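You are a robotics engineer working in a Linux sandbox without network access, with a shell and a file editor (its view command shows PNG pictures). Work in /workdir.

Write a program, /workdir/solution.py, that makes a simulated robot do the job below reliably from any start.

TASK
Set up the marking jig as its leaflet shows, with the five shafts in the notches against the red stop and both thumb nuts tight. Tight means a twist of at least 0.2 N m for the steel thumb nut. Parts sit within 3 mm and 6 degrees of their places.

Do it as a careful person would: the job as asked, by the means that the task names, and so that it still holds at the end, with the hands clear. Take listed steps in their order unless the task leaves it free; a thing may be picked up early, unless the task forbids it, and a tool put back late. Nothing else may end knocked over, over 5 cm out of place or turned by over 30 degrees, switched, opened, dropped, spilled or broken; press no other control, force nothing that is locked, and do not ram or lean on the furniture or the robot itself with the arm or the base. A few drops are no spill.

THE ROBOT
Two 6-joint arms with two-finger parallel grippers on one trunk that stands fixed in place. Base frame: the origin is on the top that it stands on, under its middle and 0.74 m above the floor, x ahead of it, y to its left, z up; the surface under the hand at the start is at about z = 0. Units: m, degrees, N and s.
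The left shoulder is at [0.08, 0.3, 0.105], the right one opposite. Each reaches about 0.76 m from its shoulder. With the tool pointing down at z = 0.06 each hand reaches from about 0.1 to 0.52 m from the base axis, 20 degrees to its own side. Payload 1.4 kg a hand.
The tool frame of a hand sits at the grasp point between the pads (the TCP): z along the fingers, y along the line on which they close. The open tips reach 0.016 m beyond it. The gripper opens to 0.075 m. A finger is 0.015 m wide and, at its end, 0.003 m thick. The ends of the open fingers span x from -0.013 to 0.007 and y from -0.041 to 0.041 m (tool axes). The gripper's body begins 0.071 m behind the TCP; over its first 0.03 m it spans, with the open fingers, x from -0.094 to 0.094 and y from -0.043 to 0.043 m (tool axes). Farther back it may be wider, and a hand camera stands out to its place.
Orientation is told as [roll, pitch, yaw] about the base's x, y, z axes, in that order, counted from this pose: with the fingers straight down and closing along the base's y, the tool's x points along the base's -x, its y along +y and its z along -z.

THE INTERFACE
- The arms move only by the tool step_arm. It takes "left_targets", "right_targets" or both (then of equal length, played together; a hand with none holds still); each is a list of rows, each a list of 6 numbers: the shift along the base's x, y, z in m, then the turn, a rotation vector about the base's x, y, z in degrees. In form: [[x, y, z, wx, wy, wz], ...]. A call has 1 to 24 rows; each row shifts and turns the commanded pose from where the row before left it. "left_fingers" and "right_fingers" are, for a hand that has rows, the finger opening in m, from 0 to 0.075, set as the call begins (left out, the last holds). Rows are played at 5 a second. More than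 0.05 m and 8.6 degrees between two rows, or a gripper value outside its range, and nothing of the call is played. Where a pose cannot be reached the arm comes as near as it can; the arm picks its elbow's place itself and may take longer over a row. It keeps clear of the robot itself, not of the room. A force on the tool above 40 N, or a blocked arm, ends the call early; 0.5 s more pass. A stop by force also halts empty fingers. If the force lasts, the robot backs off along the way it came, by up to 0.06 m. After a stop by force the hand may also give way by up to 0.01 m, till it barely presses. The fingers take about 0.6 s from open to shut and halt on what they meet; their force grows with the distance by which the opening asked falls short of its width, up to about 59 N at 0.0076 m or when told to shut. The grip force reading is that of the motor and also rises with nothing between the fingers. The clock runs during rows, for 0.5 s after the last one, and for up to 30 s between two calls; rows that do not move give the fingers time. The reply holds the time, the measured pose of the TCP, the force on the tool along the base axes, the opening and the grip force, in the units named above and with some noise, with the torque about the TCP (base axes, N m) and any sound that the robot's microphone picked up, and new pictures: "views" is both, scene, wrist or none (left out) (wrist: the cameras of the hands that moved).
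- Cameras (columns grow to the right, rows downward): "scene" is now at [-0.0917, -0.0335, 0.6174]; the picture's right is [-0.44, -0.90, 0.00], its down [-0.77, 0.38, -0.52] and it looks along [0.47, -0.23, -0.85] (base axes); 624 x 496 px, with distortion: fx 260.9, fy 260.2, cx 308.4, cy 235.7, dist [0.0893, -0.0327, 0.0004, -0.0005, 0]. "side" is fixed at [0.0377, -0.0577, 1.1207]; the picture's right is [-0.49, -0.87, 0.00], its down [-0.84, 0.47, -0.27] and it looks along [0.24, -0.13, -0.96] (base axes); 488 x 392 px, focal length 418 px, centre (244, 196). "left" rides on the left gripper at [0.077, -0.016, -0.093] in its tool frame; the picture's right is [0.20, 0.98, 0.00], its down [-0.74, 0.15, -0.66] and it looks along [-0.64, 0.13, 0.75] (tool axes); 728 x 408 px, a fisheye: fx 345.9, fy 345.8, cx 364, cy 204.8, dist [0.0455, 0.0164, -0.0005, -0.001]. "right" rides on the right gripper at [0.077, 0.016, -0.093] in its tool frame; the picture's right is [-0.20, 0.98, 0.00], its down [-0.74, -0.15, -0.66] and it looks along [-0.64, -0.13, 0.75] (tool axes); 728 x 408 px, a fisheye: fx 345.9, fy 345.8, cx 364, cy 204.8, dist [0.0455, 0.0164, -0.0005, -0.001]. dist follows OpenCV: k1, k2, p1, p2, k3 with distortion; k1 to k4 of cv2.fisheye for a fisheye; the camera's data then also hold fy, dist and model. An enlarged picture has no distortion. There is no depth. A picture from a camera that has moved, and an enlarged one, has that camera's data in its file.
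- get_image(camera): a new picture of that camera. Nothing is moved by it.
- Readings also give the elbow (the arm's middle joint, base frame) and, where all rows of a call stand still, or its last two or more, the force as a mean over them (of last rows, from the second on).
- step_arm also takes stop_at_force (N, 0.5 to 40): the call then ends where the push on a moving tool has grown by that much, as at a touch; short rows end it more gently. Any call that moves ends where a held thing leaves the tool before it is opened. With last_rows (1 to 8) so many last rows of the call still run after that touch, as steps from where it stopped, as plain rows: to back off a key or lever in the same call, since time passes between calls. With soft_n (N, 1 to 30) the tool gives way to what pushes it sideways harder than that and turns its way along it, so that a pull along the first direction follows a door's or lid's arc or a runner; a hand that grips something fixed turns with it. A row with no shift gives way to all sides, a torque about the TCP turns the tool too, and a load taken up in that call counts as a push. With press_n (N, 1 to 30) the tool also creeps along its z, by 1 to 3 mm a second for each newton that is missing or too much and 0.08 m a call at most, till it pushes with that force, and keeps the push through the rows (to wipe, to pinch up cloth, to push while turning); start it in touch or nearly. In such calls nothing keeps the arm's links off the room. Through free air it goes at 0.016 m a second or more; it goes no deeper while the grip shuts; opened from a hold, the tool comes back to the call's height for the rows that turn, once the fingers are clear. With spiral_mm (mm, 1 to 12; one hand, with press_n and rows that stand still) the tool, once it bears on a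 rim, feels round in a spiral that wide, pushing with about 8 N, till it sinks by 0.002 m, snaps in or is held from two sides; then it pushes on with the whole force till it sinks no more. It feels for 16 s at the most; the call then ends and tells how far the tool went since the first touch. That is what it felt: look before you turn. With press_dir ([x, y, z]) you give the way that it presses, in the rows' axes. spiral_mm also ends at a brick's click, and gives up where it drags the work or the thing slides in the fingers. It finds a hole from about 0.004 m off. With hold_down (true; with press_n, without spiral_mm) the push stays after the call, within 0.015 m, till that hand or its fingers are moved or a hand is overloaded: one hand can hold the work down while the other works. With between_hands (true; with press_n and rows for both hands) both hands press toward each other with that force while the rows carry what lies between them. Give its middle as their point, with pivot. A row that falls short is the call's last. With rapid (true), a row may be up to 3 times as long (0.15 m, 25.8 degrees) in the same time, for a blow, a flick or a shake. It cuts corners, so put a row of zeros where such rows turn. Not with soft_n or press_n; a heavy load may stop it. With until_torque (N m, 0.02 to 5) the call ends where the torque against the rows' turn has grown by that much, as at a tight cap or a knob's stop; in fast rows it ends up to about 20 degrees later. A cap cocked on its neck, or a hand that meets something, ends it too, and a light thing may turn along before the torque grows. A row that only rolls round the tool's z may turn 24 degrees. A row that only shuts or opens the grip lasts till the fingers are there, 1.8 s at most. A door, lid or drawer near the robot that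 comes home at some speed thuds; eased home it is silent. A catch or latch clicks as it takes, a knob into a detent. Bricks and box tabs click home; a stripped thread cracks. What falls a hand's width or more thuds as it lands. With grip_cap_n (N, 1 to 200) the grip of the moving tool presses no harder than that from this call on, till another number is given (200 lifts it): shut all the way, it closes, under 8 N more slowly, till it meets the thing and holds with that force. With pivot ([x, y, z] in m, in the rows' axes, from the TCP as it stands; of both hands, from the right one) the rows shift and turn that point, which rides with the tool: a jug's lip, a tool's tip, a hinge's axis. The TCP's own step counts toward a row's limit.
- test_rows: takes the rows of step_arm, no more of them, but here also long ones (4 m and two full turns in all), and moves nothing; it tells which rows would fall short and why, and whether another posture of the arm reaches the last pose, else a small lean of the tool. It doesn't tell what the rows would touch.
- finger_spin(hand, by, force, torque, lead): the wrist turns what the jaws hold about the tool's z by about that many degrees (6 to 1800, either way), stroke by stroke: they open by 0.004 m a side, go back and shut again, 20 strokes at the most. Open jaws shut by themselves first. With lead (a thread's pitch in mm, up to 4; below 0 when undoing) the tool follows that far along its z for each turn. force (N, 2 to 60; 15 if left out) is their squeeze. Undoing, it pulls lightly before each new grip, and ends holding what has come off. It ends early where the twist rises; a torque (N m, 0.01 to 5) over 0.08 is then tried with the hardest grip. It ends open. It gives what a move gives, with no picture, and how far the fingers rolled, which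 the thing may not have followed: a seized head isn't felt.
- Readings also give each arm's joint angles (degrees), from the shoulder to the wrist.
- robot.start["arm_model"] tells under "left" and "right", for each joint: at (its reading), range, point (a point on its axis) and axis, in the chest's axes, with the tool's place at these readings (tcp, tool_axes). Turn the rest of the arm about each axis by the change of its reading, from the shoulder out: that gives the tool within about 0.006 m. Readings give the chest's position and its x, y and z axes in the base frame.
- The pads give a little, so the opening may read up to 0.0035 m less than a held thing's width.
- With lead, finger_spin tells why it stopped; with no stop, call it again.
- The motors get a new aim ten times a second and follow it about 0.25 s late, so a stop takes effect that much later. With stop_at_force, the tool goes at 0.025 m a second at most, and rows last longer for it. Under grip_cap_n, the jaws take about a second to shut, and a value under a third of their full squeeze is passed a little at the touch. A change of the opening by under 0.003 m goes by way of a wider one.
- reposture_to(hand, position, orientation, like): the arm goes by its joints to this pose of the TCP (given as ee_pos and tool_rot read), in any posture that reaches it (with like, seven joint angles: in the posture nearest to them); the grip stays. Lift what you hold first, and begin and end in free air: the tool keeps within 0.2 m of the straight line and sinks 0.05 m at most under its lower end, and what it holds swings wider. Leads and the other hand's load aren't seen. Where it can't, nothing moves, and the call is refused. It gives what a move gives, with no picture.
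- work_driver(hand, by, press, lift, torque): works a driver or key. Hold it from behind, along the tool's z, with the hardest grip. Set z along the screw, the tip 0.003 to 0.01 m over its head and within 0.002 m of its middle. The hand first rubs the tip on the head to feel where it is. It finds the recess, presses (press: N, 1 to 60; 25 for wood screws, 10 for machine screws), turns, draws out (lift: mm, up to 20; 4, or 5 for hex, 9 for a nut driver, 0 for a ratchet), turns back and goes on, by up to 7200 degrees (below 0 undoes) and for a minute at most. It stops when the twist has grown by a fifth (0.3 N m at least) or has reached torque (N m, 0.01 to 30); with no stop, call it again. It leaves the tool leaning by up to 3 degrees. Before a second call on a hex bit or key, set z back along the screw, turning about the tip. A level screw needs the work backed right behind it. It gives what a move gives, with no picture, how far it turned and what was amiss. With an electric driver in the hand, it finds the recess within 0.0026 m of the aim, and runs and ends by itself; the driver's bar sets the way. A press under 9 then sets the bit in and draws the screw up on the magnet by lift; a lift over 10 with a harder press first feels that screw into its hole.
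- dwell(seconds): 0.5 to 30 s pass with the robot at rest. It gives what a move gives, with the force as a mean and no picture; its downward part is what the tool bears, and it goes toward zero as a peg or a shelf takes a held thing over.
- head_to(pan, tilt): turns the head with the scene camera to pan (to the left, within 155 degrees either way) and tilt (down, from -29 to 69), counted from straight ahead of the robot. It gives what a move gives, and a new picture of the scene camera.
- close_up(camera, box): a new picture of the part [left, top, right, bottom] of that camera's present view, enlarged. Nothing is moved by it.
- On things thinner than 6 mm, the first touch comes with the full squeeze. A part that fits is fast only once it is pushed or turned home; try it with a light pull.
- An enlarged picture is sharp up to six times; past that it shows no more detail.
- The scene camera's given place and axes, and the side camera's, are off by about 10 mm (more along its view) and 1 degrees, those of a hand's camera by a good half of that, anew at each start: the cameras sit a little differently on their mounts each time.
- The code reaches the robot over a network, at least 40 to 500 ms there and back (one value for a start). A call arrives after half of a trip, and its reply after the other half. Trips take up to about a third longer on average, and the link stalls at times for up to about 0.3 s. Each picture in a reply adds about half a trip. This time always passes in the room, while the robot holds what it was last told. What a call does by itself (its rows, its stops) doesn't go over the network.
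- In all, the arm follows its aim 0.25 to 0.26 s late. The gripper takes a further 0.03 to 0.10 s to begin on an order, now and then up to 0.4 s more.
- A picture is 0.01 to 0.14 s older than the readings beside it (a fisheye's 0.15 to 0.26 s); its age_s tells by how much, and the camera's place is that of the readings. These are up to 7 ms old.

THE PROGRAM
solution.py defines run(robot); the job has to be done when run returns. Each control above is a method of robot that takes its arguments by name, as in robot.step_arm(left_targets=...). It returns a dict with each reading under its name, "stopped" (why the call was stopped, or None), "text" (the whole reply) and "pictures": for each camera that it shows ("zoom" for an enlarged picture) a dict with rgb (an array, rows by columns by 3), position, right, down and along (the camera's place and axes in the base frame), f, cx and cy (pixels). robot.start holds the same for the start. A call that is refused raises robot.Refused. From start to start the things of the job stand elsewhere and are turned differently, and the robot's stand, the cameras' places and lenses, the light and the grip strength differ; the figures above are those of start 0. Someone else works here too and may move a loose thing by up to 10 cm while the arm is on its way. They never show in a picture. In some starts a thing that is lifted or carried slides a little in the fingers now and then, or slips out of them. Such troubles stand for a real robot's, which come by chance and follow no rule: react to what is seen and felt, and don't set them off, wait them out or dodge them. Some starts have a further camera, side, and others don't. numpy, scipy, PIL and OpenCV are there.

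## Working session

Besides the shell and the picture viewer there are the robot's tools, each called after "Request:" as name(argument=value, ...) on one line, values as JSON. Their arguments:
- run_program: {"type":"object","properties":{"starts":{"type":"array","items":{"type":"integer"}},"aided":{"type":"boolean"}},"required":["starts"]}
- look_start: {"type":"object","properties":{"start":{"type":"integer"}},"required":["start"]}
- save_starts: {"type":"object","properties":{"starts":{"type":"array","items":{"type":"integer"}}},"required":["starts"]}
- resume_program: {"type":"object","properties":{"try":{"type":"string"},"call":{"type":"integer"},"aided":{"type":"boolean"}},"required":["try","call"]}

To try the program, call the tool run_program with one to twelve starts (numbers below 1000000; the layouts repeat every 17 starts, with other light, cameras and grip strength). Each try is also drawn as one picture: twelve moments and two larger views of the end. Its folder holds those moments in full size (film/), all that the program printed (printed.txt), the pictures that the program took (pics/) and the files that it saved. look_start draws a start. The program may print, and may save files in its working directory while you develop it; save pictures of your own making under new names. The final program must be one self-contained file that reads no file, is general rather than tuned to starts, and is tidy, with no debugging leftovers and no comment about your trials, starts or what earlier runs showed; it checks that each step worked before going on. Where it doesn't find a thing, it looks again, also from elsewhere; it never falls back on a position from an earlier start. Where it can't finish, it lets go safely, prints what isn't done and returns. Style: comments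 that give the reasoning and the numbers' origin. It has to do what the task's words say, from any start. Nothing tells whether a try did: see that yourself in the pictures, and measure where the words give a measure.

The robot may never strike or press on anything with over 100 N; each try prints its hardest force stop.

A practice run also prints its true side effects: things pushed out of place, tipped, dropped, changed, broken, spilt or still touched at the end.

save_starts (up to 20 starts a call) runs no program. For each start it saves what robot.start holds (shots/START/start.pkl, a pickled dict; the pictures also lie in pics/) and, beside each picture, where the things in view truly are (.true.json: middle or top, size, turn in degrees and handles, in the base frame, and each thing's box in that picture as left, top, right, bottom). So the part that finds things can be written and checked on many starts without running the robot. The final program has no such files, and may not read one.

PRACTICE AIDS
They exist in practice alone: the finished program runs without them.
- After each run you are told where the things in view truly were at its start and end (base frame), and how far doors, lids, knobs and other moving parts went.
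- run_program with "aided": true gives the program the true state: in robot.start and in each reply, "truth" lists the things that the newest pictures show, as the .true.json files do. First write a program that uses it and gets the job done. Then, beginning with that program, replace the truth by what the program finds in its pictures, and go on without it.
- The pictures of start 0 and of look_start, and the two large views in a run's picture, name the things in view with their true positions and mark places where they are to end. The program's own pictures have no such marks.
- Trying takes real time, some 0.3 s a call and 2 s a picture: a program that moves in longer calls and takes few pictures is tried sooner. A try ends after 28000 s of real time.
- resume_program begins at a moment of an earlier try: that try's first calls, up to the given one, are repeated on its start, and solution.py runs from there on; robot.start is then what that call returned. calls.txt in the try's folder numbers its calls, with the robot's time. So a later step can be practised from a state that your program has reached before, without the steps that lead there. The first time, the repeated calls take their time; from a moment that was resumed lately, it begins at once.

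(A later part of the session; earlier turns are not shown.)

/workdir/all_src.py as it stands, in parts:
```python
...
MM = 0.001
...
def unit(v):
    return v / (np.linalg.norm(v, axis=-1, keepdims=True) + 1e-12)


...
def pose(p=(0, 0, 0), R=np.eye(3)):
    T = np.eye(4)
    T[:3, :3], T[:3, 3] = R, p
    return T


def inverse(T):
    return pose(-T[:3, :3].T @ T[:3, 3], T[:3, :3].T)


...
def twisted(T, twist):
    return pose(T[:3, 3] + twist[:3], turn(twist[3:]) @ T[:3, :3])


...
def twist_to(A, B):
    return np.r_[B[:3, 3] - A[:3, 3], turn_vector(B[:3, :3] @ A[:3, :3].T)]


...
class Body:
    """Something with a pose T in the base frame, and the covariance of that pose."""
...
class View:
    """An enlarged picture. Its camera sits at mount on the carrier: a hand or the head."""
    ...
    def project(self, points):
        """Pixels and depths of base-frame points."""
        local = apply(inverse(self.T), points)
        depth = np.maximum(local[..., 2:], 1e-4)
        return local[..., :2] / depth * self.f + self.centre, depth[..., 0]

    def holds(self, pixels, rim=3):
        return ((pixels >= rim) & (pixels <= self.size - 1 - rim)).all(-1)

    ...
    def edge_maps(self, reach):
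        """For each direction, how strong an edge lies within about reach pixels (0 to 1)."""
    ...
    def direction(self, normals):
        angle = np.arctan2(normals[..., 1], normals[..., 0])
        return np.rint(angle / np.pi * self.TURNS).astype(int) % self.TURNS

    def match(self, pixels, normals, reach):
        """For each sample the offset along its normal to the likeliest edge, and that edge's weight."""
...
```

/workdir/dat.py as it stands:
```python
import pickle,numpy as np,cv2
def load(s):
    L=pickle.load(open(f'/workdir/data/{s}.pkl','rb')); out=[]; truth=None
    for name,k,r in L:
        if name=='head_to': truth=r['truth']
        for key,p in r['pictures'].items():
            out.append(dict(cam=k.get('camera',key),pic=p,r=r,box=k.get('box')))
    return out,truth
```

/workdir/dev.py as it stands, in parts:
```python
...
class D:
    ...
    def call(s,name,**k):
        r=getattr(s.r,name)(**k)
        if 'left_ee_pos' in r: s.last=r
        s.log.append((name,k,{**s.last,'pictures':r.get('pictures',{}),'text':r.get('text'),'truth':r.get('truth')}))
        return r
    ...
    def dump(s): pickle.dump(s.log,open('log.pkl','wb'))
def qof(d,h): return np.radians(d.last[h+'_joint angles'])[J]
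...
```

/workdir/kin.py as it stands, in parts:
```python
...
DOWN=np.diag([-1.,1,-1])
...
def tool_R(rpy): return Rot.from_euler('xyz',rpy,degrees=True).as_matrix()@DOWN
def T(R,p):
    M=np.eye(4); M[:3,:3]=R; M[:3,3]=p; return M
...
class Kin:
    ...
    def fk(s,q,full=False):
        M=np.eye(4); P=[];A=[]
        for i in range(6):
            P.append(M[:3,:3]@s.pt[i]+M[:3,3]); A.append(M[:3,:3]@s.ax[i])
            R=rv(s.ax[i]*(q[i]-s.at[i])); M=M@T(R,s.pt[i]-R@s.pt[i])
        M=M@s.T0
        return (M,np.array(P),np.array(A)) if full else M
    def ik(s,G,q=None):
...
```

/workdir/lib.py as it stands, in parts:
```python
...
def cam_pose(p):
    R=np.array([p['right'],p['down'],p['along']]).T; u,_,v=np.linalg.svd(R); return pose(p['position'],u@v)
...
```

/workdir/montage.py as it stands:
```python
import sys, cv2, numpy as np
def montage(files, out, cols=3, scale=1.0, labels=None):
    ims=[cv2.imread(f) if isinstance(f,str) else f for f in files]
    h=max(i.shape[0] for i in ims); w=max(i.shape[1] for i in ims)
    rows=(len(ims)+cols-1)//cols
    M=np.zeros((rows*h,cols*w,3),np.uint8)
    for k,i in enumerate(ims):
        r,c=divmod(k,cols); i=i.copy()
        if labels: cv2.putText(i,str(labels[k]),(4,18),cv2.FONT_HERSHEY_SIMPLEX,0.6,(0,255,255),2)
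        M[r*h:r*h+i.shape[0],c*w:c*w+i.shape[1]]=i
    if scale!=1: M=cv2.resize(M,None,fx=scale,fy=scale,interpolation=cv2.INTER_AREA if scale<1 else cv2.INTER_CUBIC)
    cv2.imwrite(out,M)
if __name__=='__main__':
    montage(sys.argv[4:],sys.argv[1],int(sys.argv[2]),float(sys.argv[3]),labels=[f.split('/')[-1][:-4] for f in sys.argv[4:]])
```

View /workdir/v/a.png

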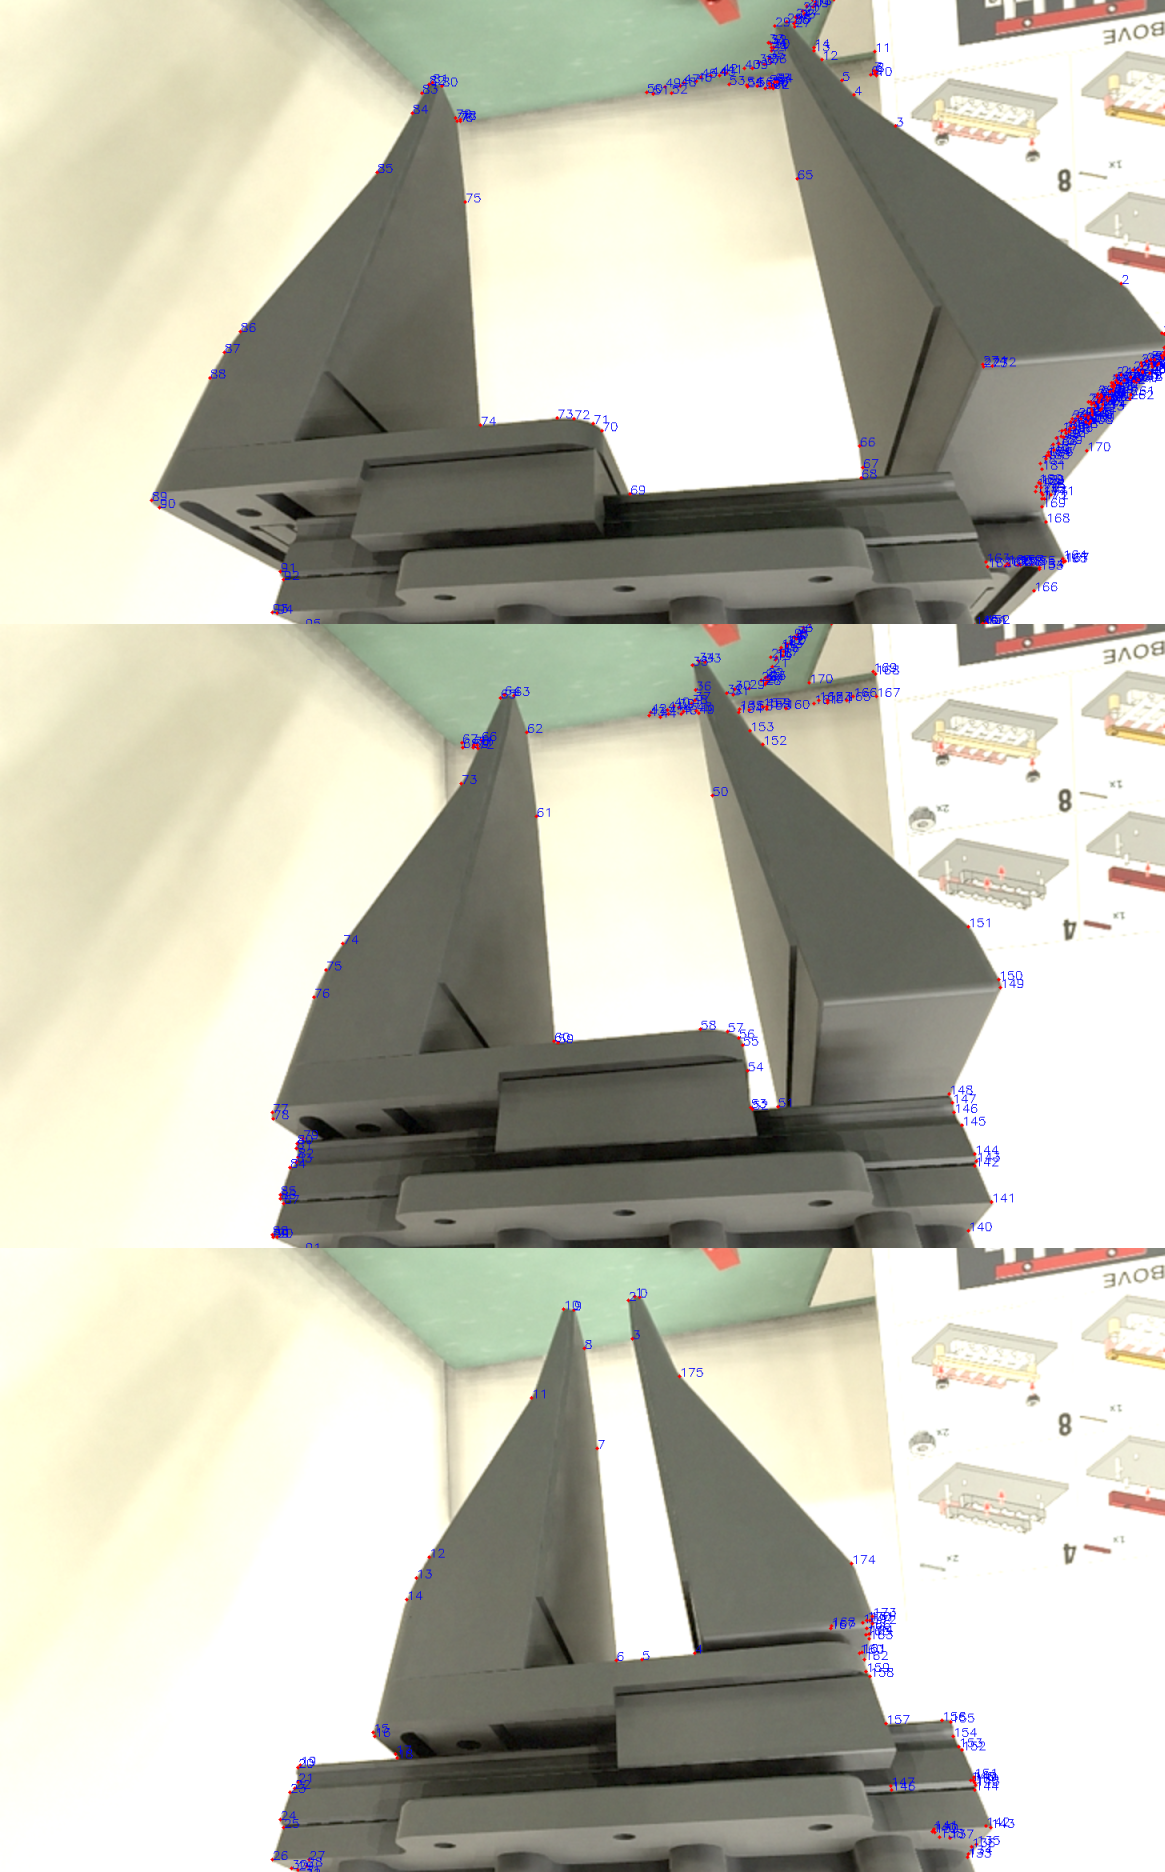

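```bash
cd /workdir; cat > fing.py <<'E'
import dat,cv2,numpy as np,pickle
from lib import *
from kin import tool_R
from scipy.optimize import least_squares
np.set_printoptions(suppress=True,linewidth=200,precision=2)
H={}
for s in range(17):
    V,t=dat.load(s)
    for h,sg in (('left',-1),('right',1)):
        L=[]
        for v in [v for v in V if v['cam']==h][-3:]:
            r=v['r']; M=inverse(pose(r[h+'_ee_pos'],tool_R(r[h+'_tool_rot'])))@cam_pose(v['pic']); M[:3,3]=np.array([77.3,15.9*sg,-92.9])*MM
            L.append((View(v['pic'],Body('hand',np.eye(4)),M),r[h+'_grip_width'],M))
        H[s,h]=L
P={'tipo':[(267.9,332.6),(312.6,326.1),(351.5,319)],'tipi':[(275.9,333.6),(320.9,324.6),(358.6,318.6)],'k1':[(285.4,355.4),(328.9,347.4),(365.1,342.4)],'k2':[(290.4,405.9),(335.1,399.9),(372.9,404.9)],'low':[(299.9,545.4),(346.1,540.4),(384.9,537.4)],'knee':[(235.4,387.4),(287.9,379.6),(331.9,373.6)],'sh':[(149.9,487.1),(214.1,479.4),(267.9,472.9)]}
Q={'tipi':[(483,296),(432.6,305.6),(392.6,312.6)],'k2':[(497.9,391.6),(445.1,387.1),None],'knee':[(531,337),(469,347),(424.4,359.9)],'sh':[(700.6,457.1),(605.1,469.1),(531.9,476.9)],'low':[(536.9,558.6),(482,562),None]}
if __name__=='__main__':
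  for sg,D in ((-1,P),(1,Q)):
    for k,ps in D.items():
        A=np.zeros((3,3));b=np.zeros(3)
        for (v,w,M),p in zip(H[9,'right'],ps):
            if p is None: continue
            d=unit(M[:3,:3]@np.r_[(np.array(p)-v.centre)/v.f,1]); o=M[:3,3]-Y*sg*w/2
            R=np.eye(3)-np.outer(d,d); A+=R;b+=R@o
        print(sg,k,np.linalg.solve(A,b)*1e3)
E
OMP_NUM_THREADS=1 python fing.py
```

```text
-1 tipo [ 3.69  1.99 19.98]
-1 tipi [ 2.45  4.45 21.18]
-1 k1 [-7.8   4.73 20.37]
-1 k2 [-20.28   5.01   3.1 ]
-1 low [-55.83   1.87 -31.29]
-1 knee [ 3.27 -3.46 -7.1 ]
-1 sh [  4.06 -16.96 -40.86]
1 tipi [ 2.68  5.   21.12]
1 k2 [-15.77   3.98  -3.96]
1 knee [ 2.15 12.68 -4.58]
1 sh [  3.78  29.77 -49.33]
1 low [-58.97   7.44 -41.16]
```

```bash
cd /workdir; cat > fing2.py <<'E'
from fing import *
G0=np.array([2.5,16, -8,15, -19,-4, -50,-38,  2.5, 3,8,-10, 4,23,-48],float)
def verts(g):
    return np.array([[g[6],0,g[7]],[g[4],0,g[5]],[g[2],0,g[3]],[g[0],0,g[1]],[g[0],g[8],g[1]],g[9:12],g[12:15]])*MM
NS=[14,10,5,2,12,14]
SEG=np.concatenate([[i]*n for i,n in enumerate(NS)]); FR=np.concatenate([np.linspace(.15,.85,n) for n in NS])
def model(g,w,sg):
    v=verts(g); p=v[SEG]+FR[:,None]*(v[SEG+1]-v[SEG]); t=v[SEG+1]-v[SEG]
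    P=[];Tn=[]
    for f in (-1,1):
        k=np.ones(len(p),bool) if not(f==sg and w<0.05) else SEG>2
        P.append((p*[1,f,1]+Y*f*w/2)[k]);Tn.append((t*[1,f,1])[k])
    return np.vstack(P),unit(np.vstack(Tn))
def proj(v,M,x,p):
    v.mount=twisted(M,x); return v.project(p)[0]
def normals(v,M,x,p,t):
    px=proj(v,M,x,p); return px,unit(proj(v,M,x,p+1e-4*t)-px)[:,::-1]*[1,-1]
g=G0.copy(); Xs={}
line=np.arange(-14,14.1,1.5)*MM; S=np.array(list(itertools.product(line,line,line)))
for key,L in H.items():
    sg=1 if key[1]=='right' else -1; sc=0
    for v,w,M in L[:2]:
        p,t=model(g,w,sg); px,n=normals(v,M,np.zeros(6),p,t); maps=v.edge_maps(4)
        mv=np.clip(np.rint(v.project(p-S[:,None])[0]).astype(int),0,727); sc=sc+maps[v.direction(n),mv[...,1],mv[...,0]].mean(1); v.maps={}
    Xs[key]=np.r_[S[sc.argmax()],0,0,0]
keys=list(H); SG=np.r_[[4*MM]*3,[.6*DEG]*3]
for reach in (8,6,4,3,2,2):
    obs=[]
    for key in keys:
        sg=1 if key[1]=='right' else -1; o=[]
        for v,w,M in H[key]:
            p,t=model(g,w,sg); px,n=normals(v,M,Xs[key],p,t); off,wt=v.match(px,n,reach); o.append((px+off[:,None]*n,n,wt*v.holds(px)))
        obs.append(o)
    def res1(key,o,g,x):
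        sg=1 if key[1]=='right' else -1
        return np.concatenate([((proj(v,M,x,model(g,w,sg)[0])-f)*n).sum(1) for (v,w,M),(f,n,wt) in zip(H[key],o)])
    for it in range(3):
        N=15+6*len(keys); A=np.zeros((N,N)); b=np.zeros(N); rs=[]
        A[:15,:15]=np.eye(15)/5**2; b[:15]=(G0-g)/5**2
        for i,(key,o) in enumerate(zip(keys,obs)):
            x=Xs[key]; r=res1(key,o,g,x); wt=np.concatenate([a[2] for a in o])/(1+(r/(.35*reach))**2)**2/1.5**2
            Jm=np.array([(res1(key,o,g+1e-3*e,x)-r)/1e-3 for e in np.eye(15)]+[(res1(key,o,g,x+1e-6*e)-r)/1e-6 for e in np.eye(6)]).T
            ix=np.r_[:15,15+6*i:21+6*i]; A[np.ix_(ix,ix)]+=Jm.T@(wt[:,None]*Jm); b[ix]-=Jm.T@(wt*r)
            A[ix[15:],ix[15:]]+=1/SG**2; b[ix[15:]]-=x/SG**2; rs.append(np.median(abs(r)))
        d=np.linalg.solve(A,b); g+=d[:15]
        for i,key in enumerate(keys): Xs[key]=Xs[key]+d[15+6*i:21+6*i]
    print(reach,g,np.median(rs),np.max(rs))
a=np.array([Xs[k] for k in keys])*[1e3,1e3,1e3,57.3,57.3,57.3]
print(verts(g)*1e3); print(a[::2].mean(0),a[1::2].mean(0),a.std(0),abs(a).max(0)); print(np.linalg.norm(a[:,:3],axis=1))
pickle.dump((g,Xs),open('fing.pkl','wb'))
from montage import montage
ims=[]
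for key in keys[::6][:6]:
    v,w,M=H[key][0]; px=proj(v,M,Xs[key],model(g,w,-1)[0]); im=cv2.resize(np.clip(255*(v.rgb[:,:,::-1]/150.)**0.7,0,255).astype('u1'),None,fx=2,fy=2)
    for q in px: cv2.circle(im,tuple(int(2*c+1) for c in q),2,(0,0,255),-1)
    ims.append(im[500:1150,100:1300])
montage(ims,'v/a.png',2,0.7)
E
time OMP_NUM_THREADS=1 python fing2.py
```

```text
8 [  6.35  15.67  -4.67  15.42 -20.86  -4.08 -48.09 -43.28   2.76   6.44   7.68 -11.78   6.53  24.08 -50.98] 0.2839225446015513 0.4880782194809299
6 [  6.15  15.39  -4.95  15.2  -14.77   4.06 -45.67 -40.39   2.79   6.2    7.62 -11.75   6.28  23.42 -49.53] 0.26783059871506315 0.43547890285045654
4 [  6.13  15.48  -4.75  15.28 -16.92   1.59 -45.77 -40.85   2.8    6.21   7.62 -11.72   6.33  22.92 -48.38] 0.25537762012643894 0.4077225849768087
3 [  6.11  15.49  -4.78  15.28 -16.74   1.87 -45.84 -40.83   2.81   6.2    7.62 -11.71   6.34  22.77 -48.05] 0.2600198486850797 0.4043729519302809
2 [  6.1   15.51  -4.81  15.29 -17.16   1.42 -45.94 -40.8    2.82   6.2    7.62 -11.69   6.35  22.71 -47.93] 0.25434858014148143 0.4078326727599998
2 [  6.09  15.52  -4.82  15.29 -17.15   1.44 -46.11 -40.68   2.83   6.21   7.62 -11.7    6.35  22.77 -48.07] 0.2545006330346676 0.4034154757546121
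[[-46.11   0.   -40.68]
 [-17.15   0.     1.44]
 [ -4.82   0.    15.29]
 [  6.09   0.    15.52]
 [  6.09   2.83  15.52]
 [  6.21   7.62 -11.7 ]
 [  6.35  22.77 -48.07]]
[-0.82  0.56  0.82  0.04  0.04  0.  ] [ 0.14  0.05 -0.86  0.05 -0.06 -0.1 ] [4.32 3.44 5.65 0.28 0.35 0.33] [11.87  9.06 12.77  0.74  0.98  0.67]
[ 1.66  4.26  7.37  4.14  7.01 14.62  7.74  6.99  3.8   5.21  4.91 14.11 16.22  5.23  7.56  3.4   2.64  8.82  2.51  6.17  8.33  7.49 11.26  7.98  5.32 10.27  4.21  6.65  5.19  2.33  3.63  4.51 17.47
  5.51]
real	0m21.099s
user	0m20.987s
sys	0m1.996s
```

View /workdir/v/a.png

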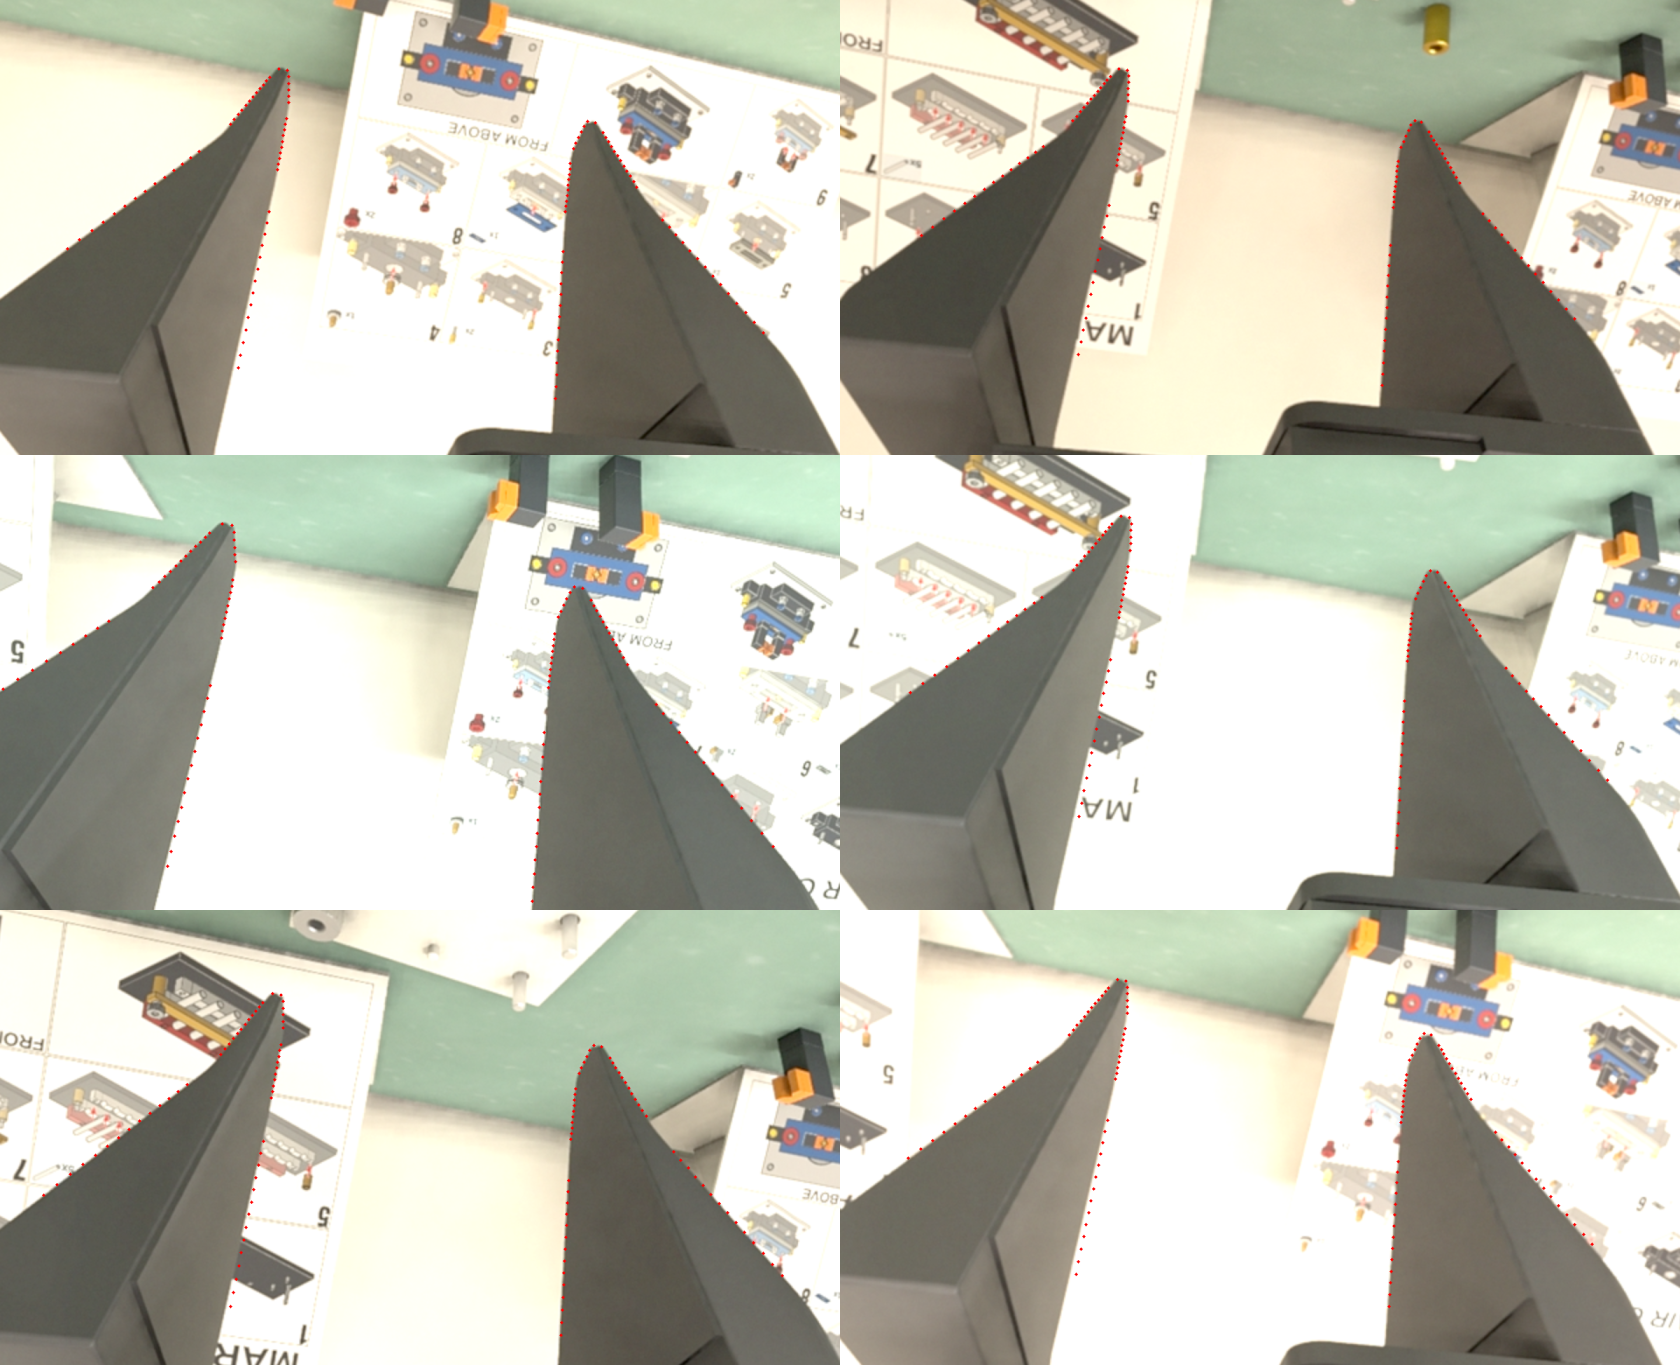

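```bash
cd /workdir; cat > t8.py <<'E'
import pickle,numpy as np
from kin import *
np.set_printoptions(suppress=True,linewidth=200,precision=2)
for s in (0,3):
  m=pickle.load(open(f'shots/{s}/start.pkl','rb'))
  for h in ('left','right'):
    k=Kin(m['arm_model'][h]); M,P,A=k.fk(np.radians([0,0,90,90,90,0]),True)
    print(h,(P*1e3).round(1).tolist(),A.round(3).tolist(),(M[:3,3]*1e3).round(1),M[:3,:3].round(3).tolist())
E
python t8.py
```

```text
left [[60.0, 300.0, 64.1], [80.0, 300.0, 105.0], [80.0, 300.0, 369.0], [324.9, 300.0, 429.0], [364.5, 300.0, 355.0], [324.9, 300.0, 319.7]] [[0.0, 0.0, -1.0], [-0.0, 1.0, 0.0], [-0.0, 1.0, 0.0], [-0.0, 1.0, -0.0], [1.0, -0.0, -0.0], [0.0, -0.0, 1.0]] [281.  300.  188.7] [[-1.0, -0.0, -0.0], [-0.0, 1.0, 0.0], [0.0, 0.0, -1.0]]
right [[60.0, -300.0, 64.1], [80.0, -300.0, 105.0], [80.0, -300.0, 369.0], [325.0, -299.9, 429.1], [364.4, -300.0, 355.0], [325.0, -300.0, 319.7]] [[0.0, 0.0, 1.0], [-0.0, 1.0, 0.0], [-0.0, 1.0, 0.0], [-0.0, 1.0, 0.0], [-1.0, -0.0, -0.0], [0.0, -0.0, -1.0]] [ 280.9 -300.   188.8] [[-1.0, 0.0, 0.0], [0.0, 1.0, -0.0], [-0.0, -0.0, -1.0]]
left [[60.0, 300.0, 64.1], [80.0, 299.9, 105.0], [80.0, 300.0, 369.0], [325.0, 300.0, 429.0], [364.5, 300.0, 355.0], [324.9, 300.0, 319.7]] [[0.0, 0.0, -1.0], [-0.0, 1.0, 0.0], [-0.0, 1.0, -0.0], [-0.0, 1.0, 0.0], [1.0, 0.0, -0.0], [0.0, 0.0, 1.0]] [281.  300.  188.7] [[-1.0, 0.0, -0.0], [0.0, 1.0, -0.0], [0.0, -0.0, -1.0]]
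right [[60.0, -300.0, 64.1], [80.0, -299.9, 105.0], [80.0, -300.0, 369.0], [325.0, -300.0, 429.0], [364.5, -299.9, 355.1], [325.0, -300.0, 319.8]] [[0.0, 0.0, 1.0], [-0.0, 1.0, 0.0], [-0.0, 1.0, 0.0], [-0.0, 1.0, 0.0], [-1.0, -0.0, 0.0], [-0.0, -0.0, -1.0]] [ 281.  -300.   188.8] [[-1.0, 0.0, -0.0], [0.0, 1.0, -0.0], [0.0, -0.0, -1.0]]
```

```bash
cd /workdir; cat > solution.py <<'E'
import sys; sys.path.insert(0,'/workdir')
from dev import *
def run(robot):
    d=D(robot); h='right'; k=d.kin[h]; rng=np.random.default_rng(0); out=[]
    st={'q':qof(d,h)}
    def row(a,b):
        a,b=k.fk(a),k.fk(b); return [float(v) for v in np.r_[b[:3,3]-a[:3,3],np.degrees(Rot.from_matrix(b[:3,:3]@a[:3,:3].T).as_rotvec())]]
    def play(qs,tag):
        rows=[row(a,b) for a,b in zip([st['q']]+qs,qs)]; st['q']=qs[-1]
        r=d.call('step_arm',right_targets=rows); out.append((tag,np.degrees(qs[-1]),np.degrees(qof(d,h)),d.pose(h),k.fk(qs[-1]),r['right_ft_force'],r['clock']))
    for G in (T(DOWN,[0.33,-0.2,0.11]),):
        q0=k.ik(G)[0]; play([st['q']+(q0-st['q'])*t for t in np.linspace(.1,1,10)],'go')
        for s in [1]*7+[-1]*14+[1]*7: play([st['q']+np.radians(0.15*s)],'step')
        for i in range(8):
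            q=q0+np.radians(rng.normal(0,0.7,6)); play([q,q],'plain')
        for i in range(8):
            q=q0+np.radians(rng.normal(0,0.7,6)); play([q+np.radians(a) for a in (1,1,-.7,-.7,.45,.45,-.3,-.3,.15,.15,0)],'dither')
        for i in range(6):
            q=q0+np.radians(rng.normal(0,0.7,6)); play([q+np.radians(a) for a in (1.2,-1,.8,-.6,.4,-.2,0)],'fast')
        for i in range(3): play([st['q']]*3,'wait')
    pickle.dump(out,open('out.pkl','wb'))
E
```

```text
(no output)
```

Request:
run_program(starts=[0,7])

```text
start 0: the program ran to its end; ended at 74 s after 54 calls; force stops 0; side effects: none; picture: runs/007_start0/film.png
truly, at the start (base frame, m): jig plate middle [0.31, -0.259, 0.033], turned 85.0 degrees; locating dowel middle [0.392, 0.063, 0.021], turned -90.0 degrees; brass sleeve middle [0.2, -0.19, 0.016], turned -47.0 degrees; notched rail middle [0.176, -0.466, 0.011], turned -101.0 degrees; locating dowel middle [0.448, 0.063, 0.021], turned -90.0 degrees; brass sleeve middle [0.423, -0.124, 0.016], turned 50.0 degrees; notched rail middle [0.325, -0.51, 0.011], turned -111.0 degrees; red stop middle [0.402, -0.536, 0.014], turned -83.0 degrees; clamp bar middle [0.422, -0.271, 0.006], turned -88.0 degrees; steel shaft middle [0.369, 0.157, 0.006], turned 67.0 degrees; steel shaft middle [0.286, 0.032, 0.02], turned -94.0 degrees; steel shaft middle [0.136, 0.019, 0.006], turned -18.0 degrees; steel shaft middle [0.282, -0.032, 0.02], turned -94.0 degrees; steel shaft middle [0.153, -0.124, 0.006], turned 58.0 degrees; steel thumb nut middle [0.368, -0.097, 0.01], turned 133.0 degrees; steel thumb nut middle [0.451, -0.009, 0.024], turned 157.0 degrees
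truly, at the end (base frame, m): jig plate middle [0.31, -0.259, 0.033], turned 85.0 degrees; locating dowel middle [0.392, 0.063, 0.021], turned -90.0 degrees; brass sleeve middle [0.2, -0.19, 0.016], turned -47.0 degrees; notched rail middle [0.176, -0.466, 0.011], turned -101.0 degrees; locating dowel middle [0.448, 0.063, 0.021], turned -90.0 degrees; brass sleeve middle [0.423, -0.124, 0.016], turned 50.0 degrees; notched rail middle [0.325, -0.51, 0.011], turned -111.0 degrees; red stop middle [0.402, -0.536, 0.014], turned -83.0 degrees; clamp bar middle [0.422, -0.271, 0.006], turned -88.0 degrees; steel shaft middle [0.369, 0.157, 0.006], turned 67.0 degrees; steel shaft middle [0.286, 0.032, 0.02], turned -94.0 degrees; steel shaft middle [0.136, 0.019, 0.006], turned -18.0 degrees; steel shaft middle [0.282, -0.032, 0.02], turned -94.0 degrees; steel shaft middle [0.153, -0.124, 0.006], turned 58.0 degrees; steel thumb nut middle [0.368, -0.097, 0.01], turned 133.0 degrees; steel thumb nut middle [0.451, -0.009, 0.024], turned 157.0 degrees

start 7: the program ran to its end; ended at 75 s after 54 calls; force stops 0; side effects: none; picture: runs/007_start7/film.png
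truly, at the start (base frame, m): jig plate middle [0.264, -0.208, 0.033], turned -4.0 degrees; locating dowel middle [0.388, 0.066, 0.021], turned -92.0 degrees; brass sleeve middle [0.443, -0.247, 0.016], turned -65.0 degrees; notched rail middle [0.175, -0.497, 0.011], turned 65.0 degrees; locating dowel middle [0.444, 0.065, 0.021], turned -92.0 degrees; brass sleeve middle [0.414, 0.141, 0.016], turned -34.0 degrees; notched rail middle [0.255, -0.447, 0.011], turned -93.0 degrees; red stop middle [0.412, -0.555, 0.014], turned 95.0 degrees; clamp bar middle [0.265, -0.315, 0.006], turned 175.0 degrees; steel shaft middle [0.225, 0.116, 0.006], turned 108.0 degrees; steel shaft middle [0.082, -0.075, 0.006], turned 171.0 degrees; steel shaft middle [0.28, 0.005, 0.02], turned -90.0 degrees; steel shaft middle [0.218, -0.099, 0.006], turned -103.0 degrees; steel shaft middle [0.28, -0.059, 0.02], turned -90.0 degrees; steel thumb nut middle [0.416, -0.074, 0.024], turned 172.0 degrees; steel thumb nut middle [0.486, -0.113, 0.01], turned -153.0 degrees
truly, at the end (base frame, m): jig plate middle [0.264, -0.208, 0.033], turned -4.0 degrees; locating dowel middle [0.388, 0.066, 0.021], turned -92.0 degrees; brass sleeve middle [0.443, -0.247, 0.016], turned -65.0 degrees; notched rail middle [0.175, -0.497, 0.011], turned 65.0 degrees; locating dowel middle [0.444, 0.065, 0.021], turned -92.0 degrees; brass sleeve middle [0.414, 0.141, 0.016], turned -34.0 degrees; notched rail middle [0.255, -0.447, 0.011], turned -93.0 degrees; red stop middle [0.412, -0.555, 0.014], turned 95.0 degrees; clamp bar middle [0.265, -0.315, 0.006], turned 175.0 degrees; steel shaft middle [0.225, 0.116, 0.006], turned 108.0 degrees; steel shaft middle [0.082, -0.075, 0.006], turned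 171.0 degrees; steel shaft middle [0.28, 0.005, 0.02], turned -90.0 degrees; steel shaft middle [0.218, -0.099, 0.006], turned -103.0 degrees; steel shaft middle [0.28, -0.059, 0.02], turned -90.0 degrees; steel thumb nut middle [0.416, -0.074, 0.024], turned 172.0 degrees; steel thumb nut middle [0.486, -0.113, 0.01], turned -153.0 degrees
```

```bash
cd /workdir; cat > t9.py <<'E'
import pickle,numpy as np
from lib import *
import matplotlib; matplotlib.use('Agg'); import matplotlib.pyplot as plt
np.set_printoptions(suppress=True,linewidth=200,precision=2)
fig,ax=plt.subplots(4,6,figsize=(20,11))
for j,s in enumerate((0,7)):
    o=pickle.load(open(f'runs/007_start{s}/out.pkl','rb'))
    c=np.array([a[1] for a in o]); r=np.array([a[2] for a in o]); e=np.array([twist_to(a[4],a[3]) for a in o])*[1e3,1e3,1e3,57.3,57.3,57.3]
    for i in range(6):
        ax[2*j,i].plot((r-c)[:,i],'.-'); ax[2*j+1,i].plot(e[:,i],'.-')
        for b in (28.5,36.5,44.5,50.5):
            ax[2*j,i].axvline(b,c='k');ax[2*j+1,i].axvline(b,c='k')
plt.tight_layout(); plt.savefig('v/a.png',dpi=80)
E
python t9.py
```

```text
Traceback (most recent call last):
  File "/workdir/t9.py", line 3, in <module>
    import matplotlib; matplotlib.use('Agg'); import matplotlib.pyplot as plt
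    ^^^^^^^^^^^^^^^^^
ModuleNotFoundError: No module named 'matplotlib'
```

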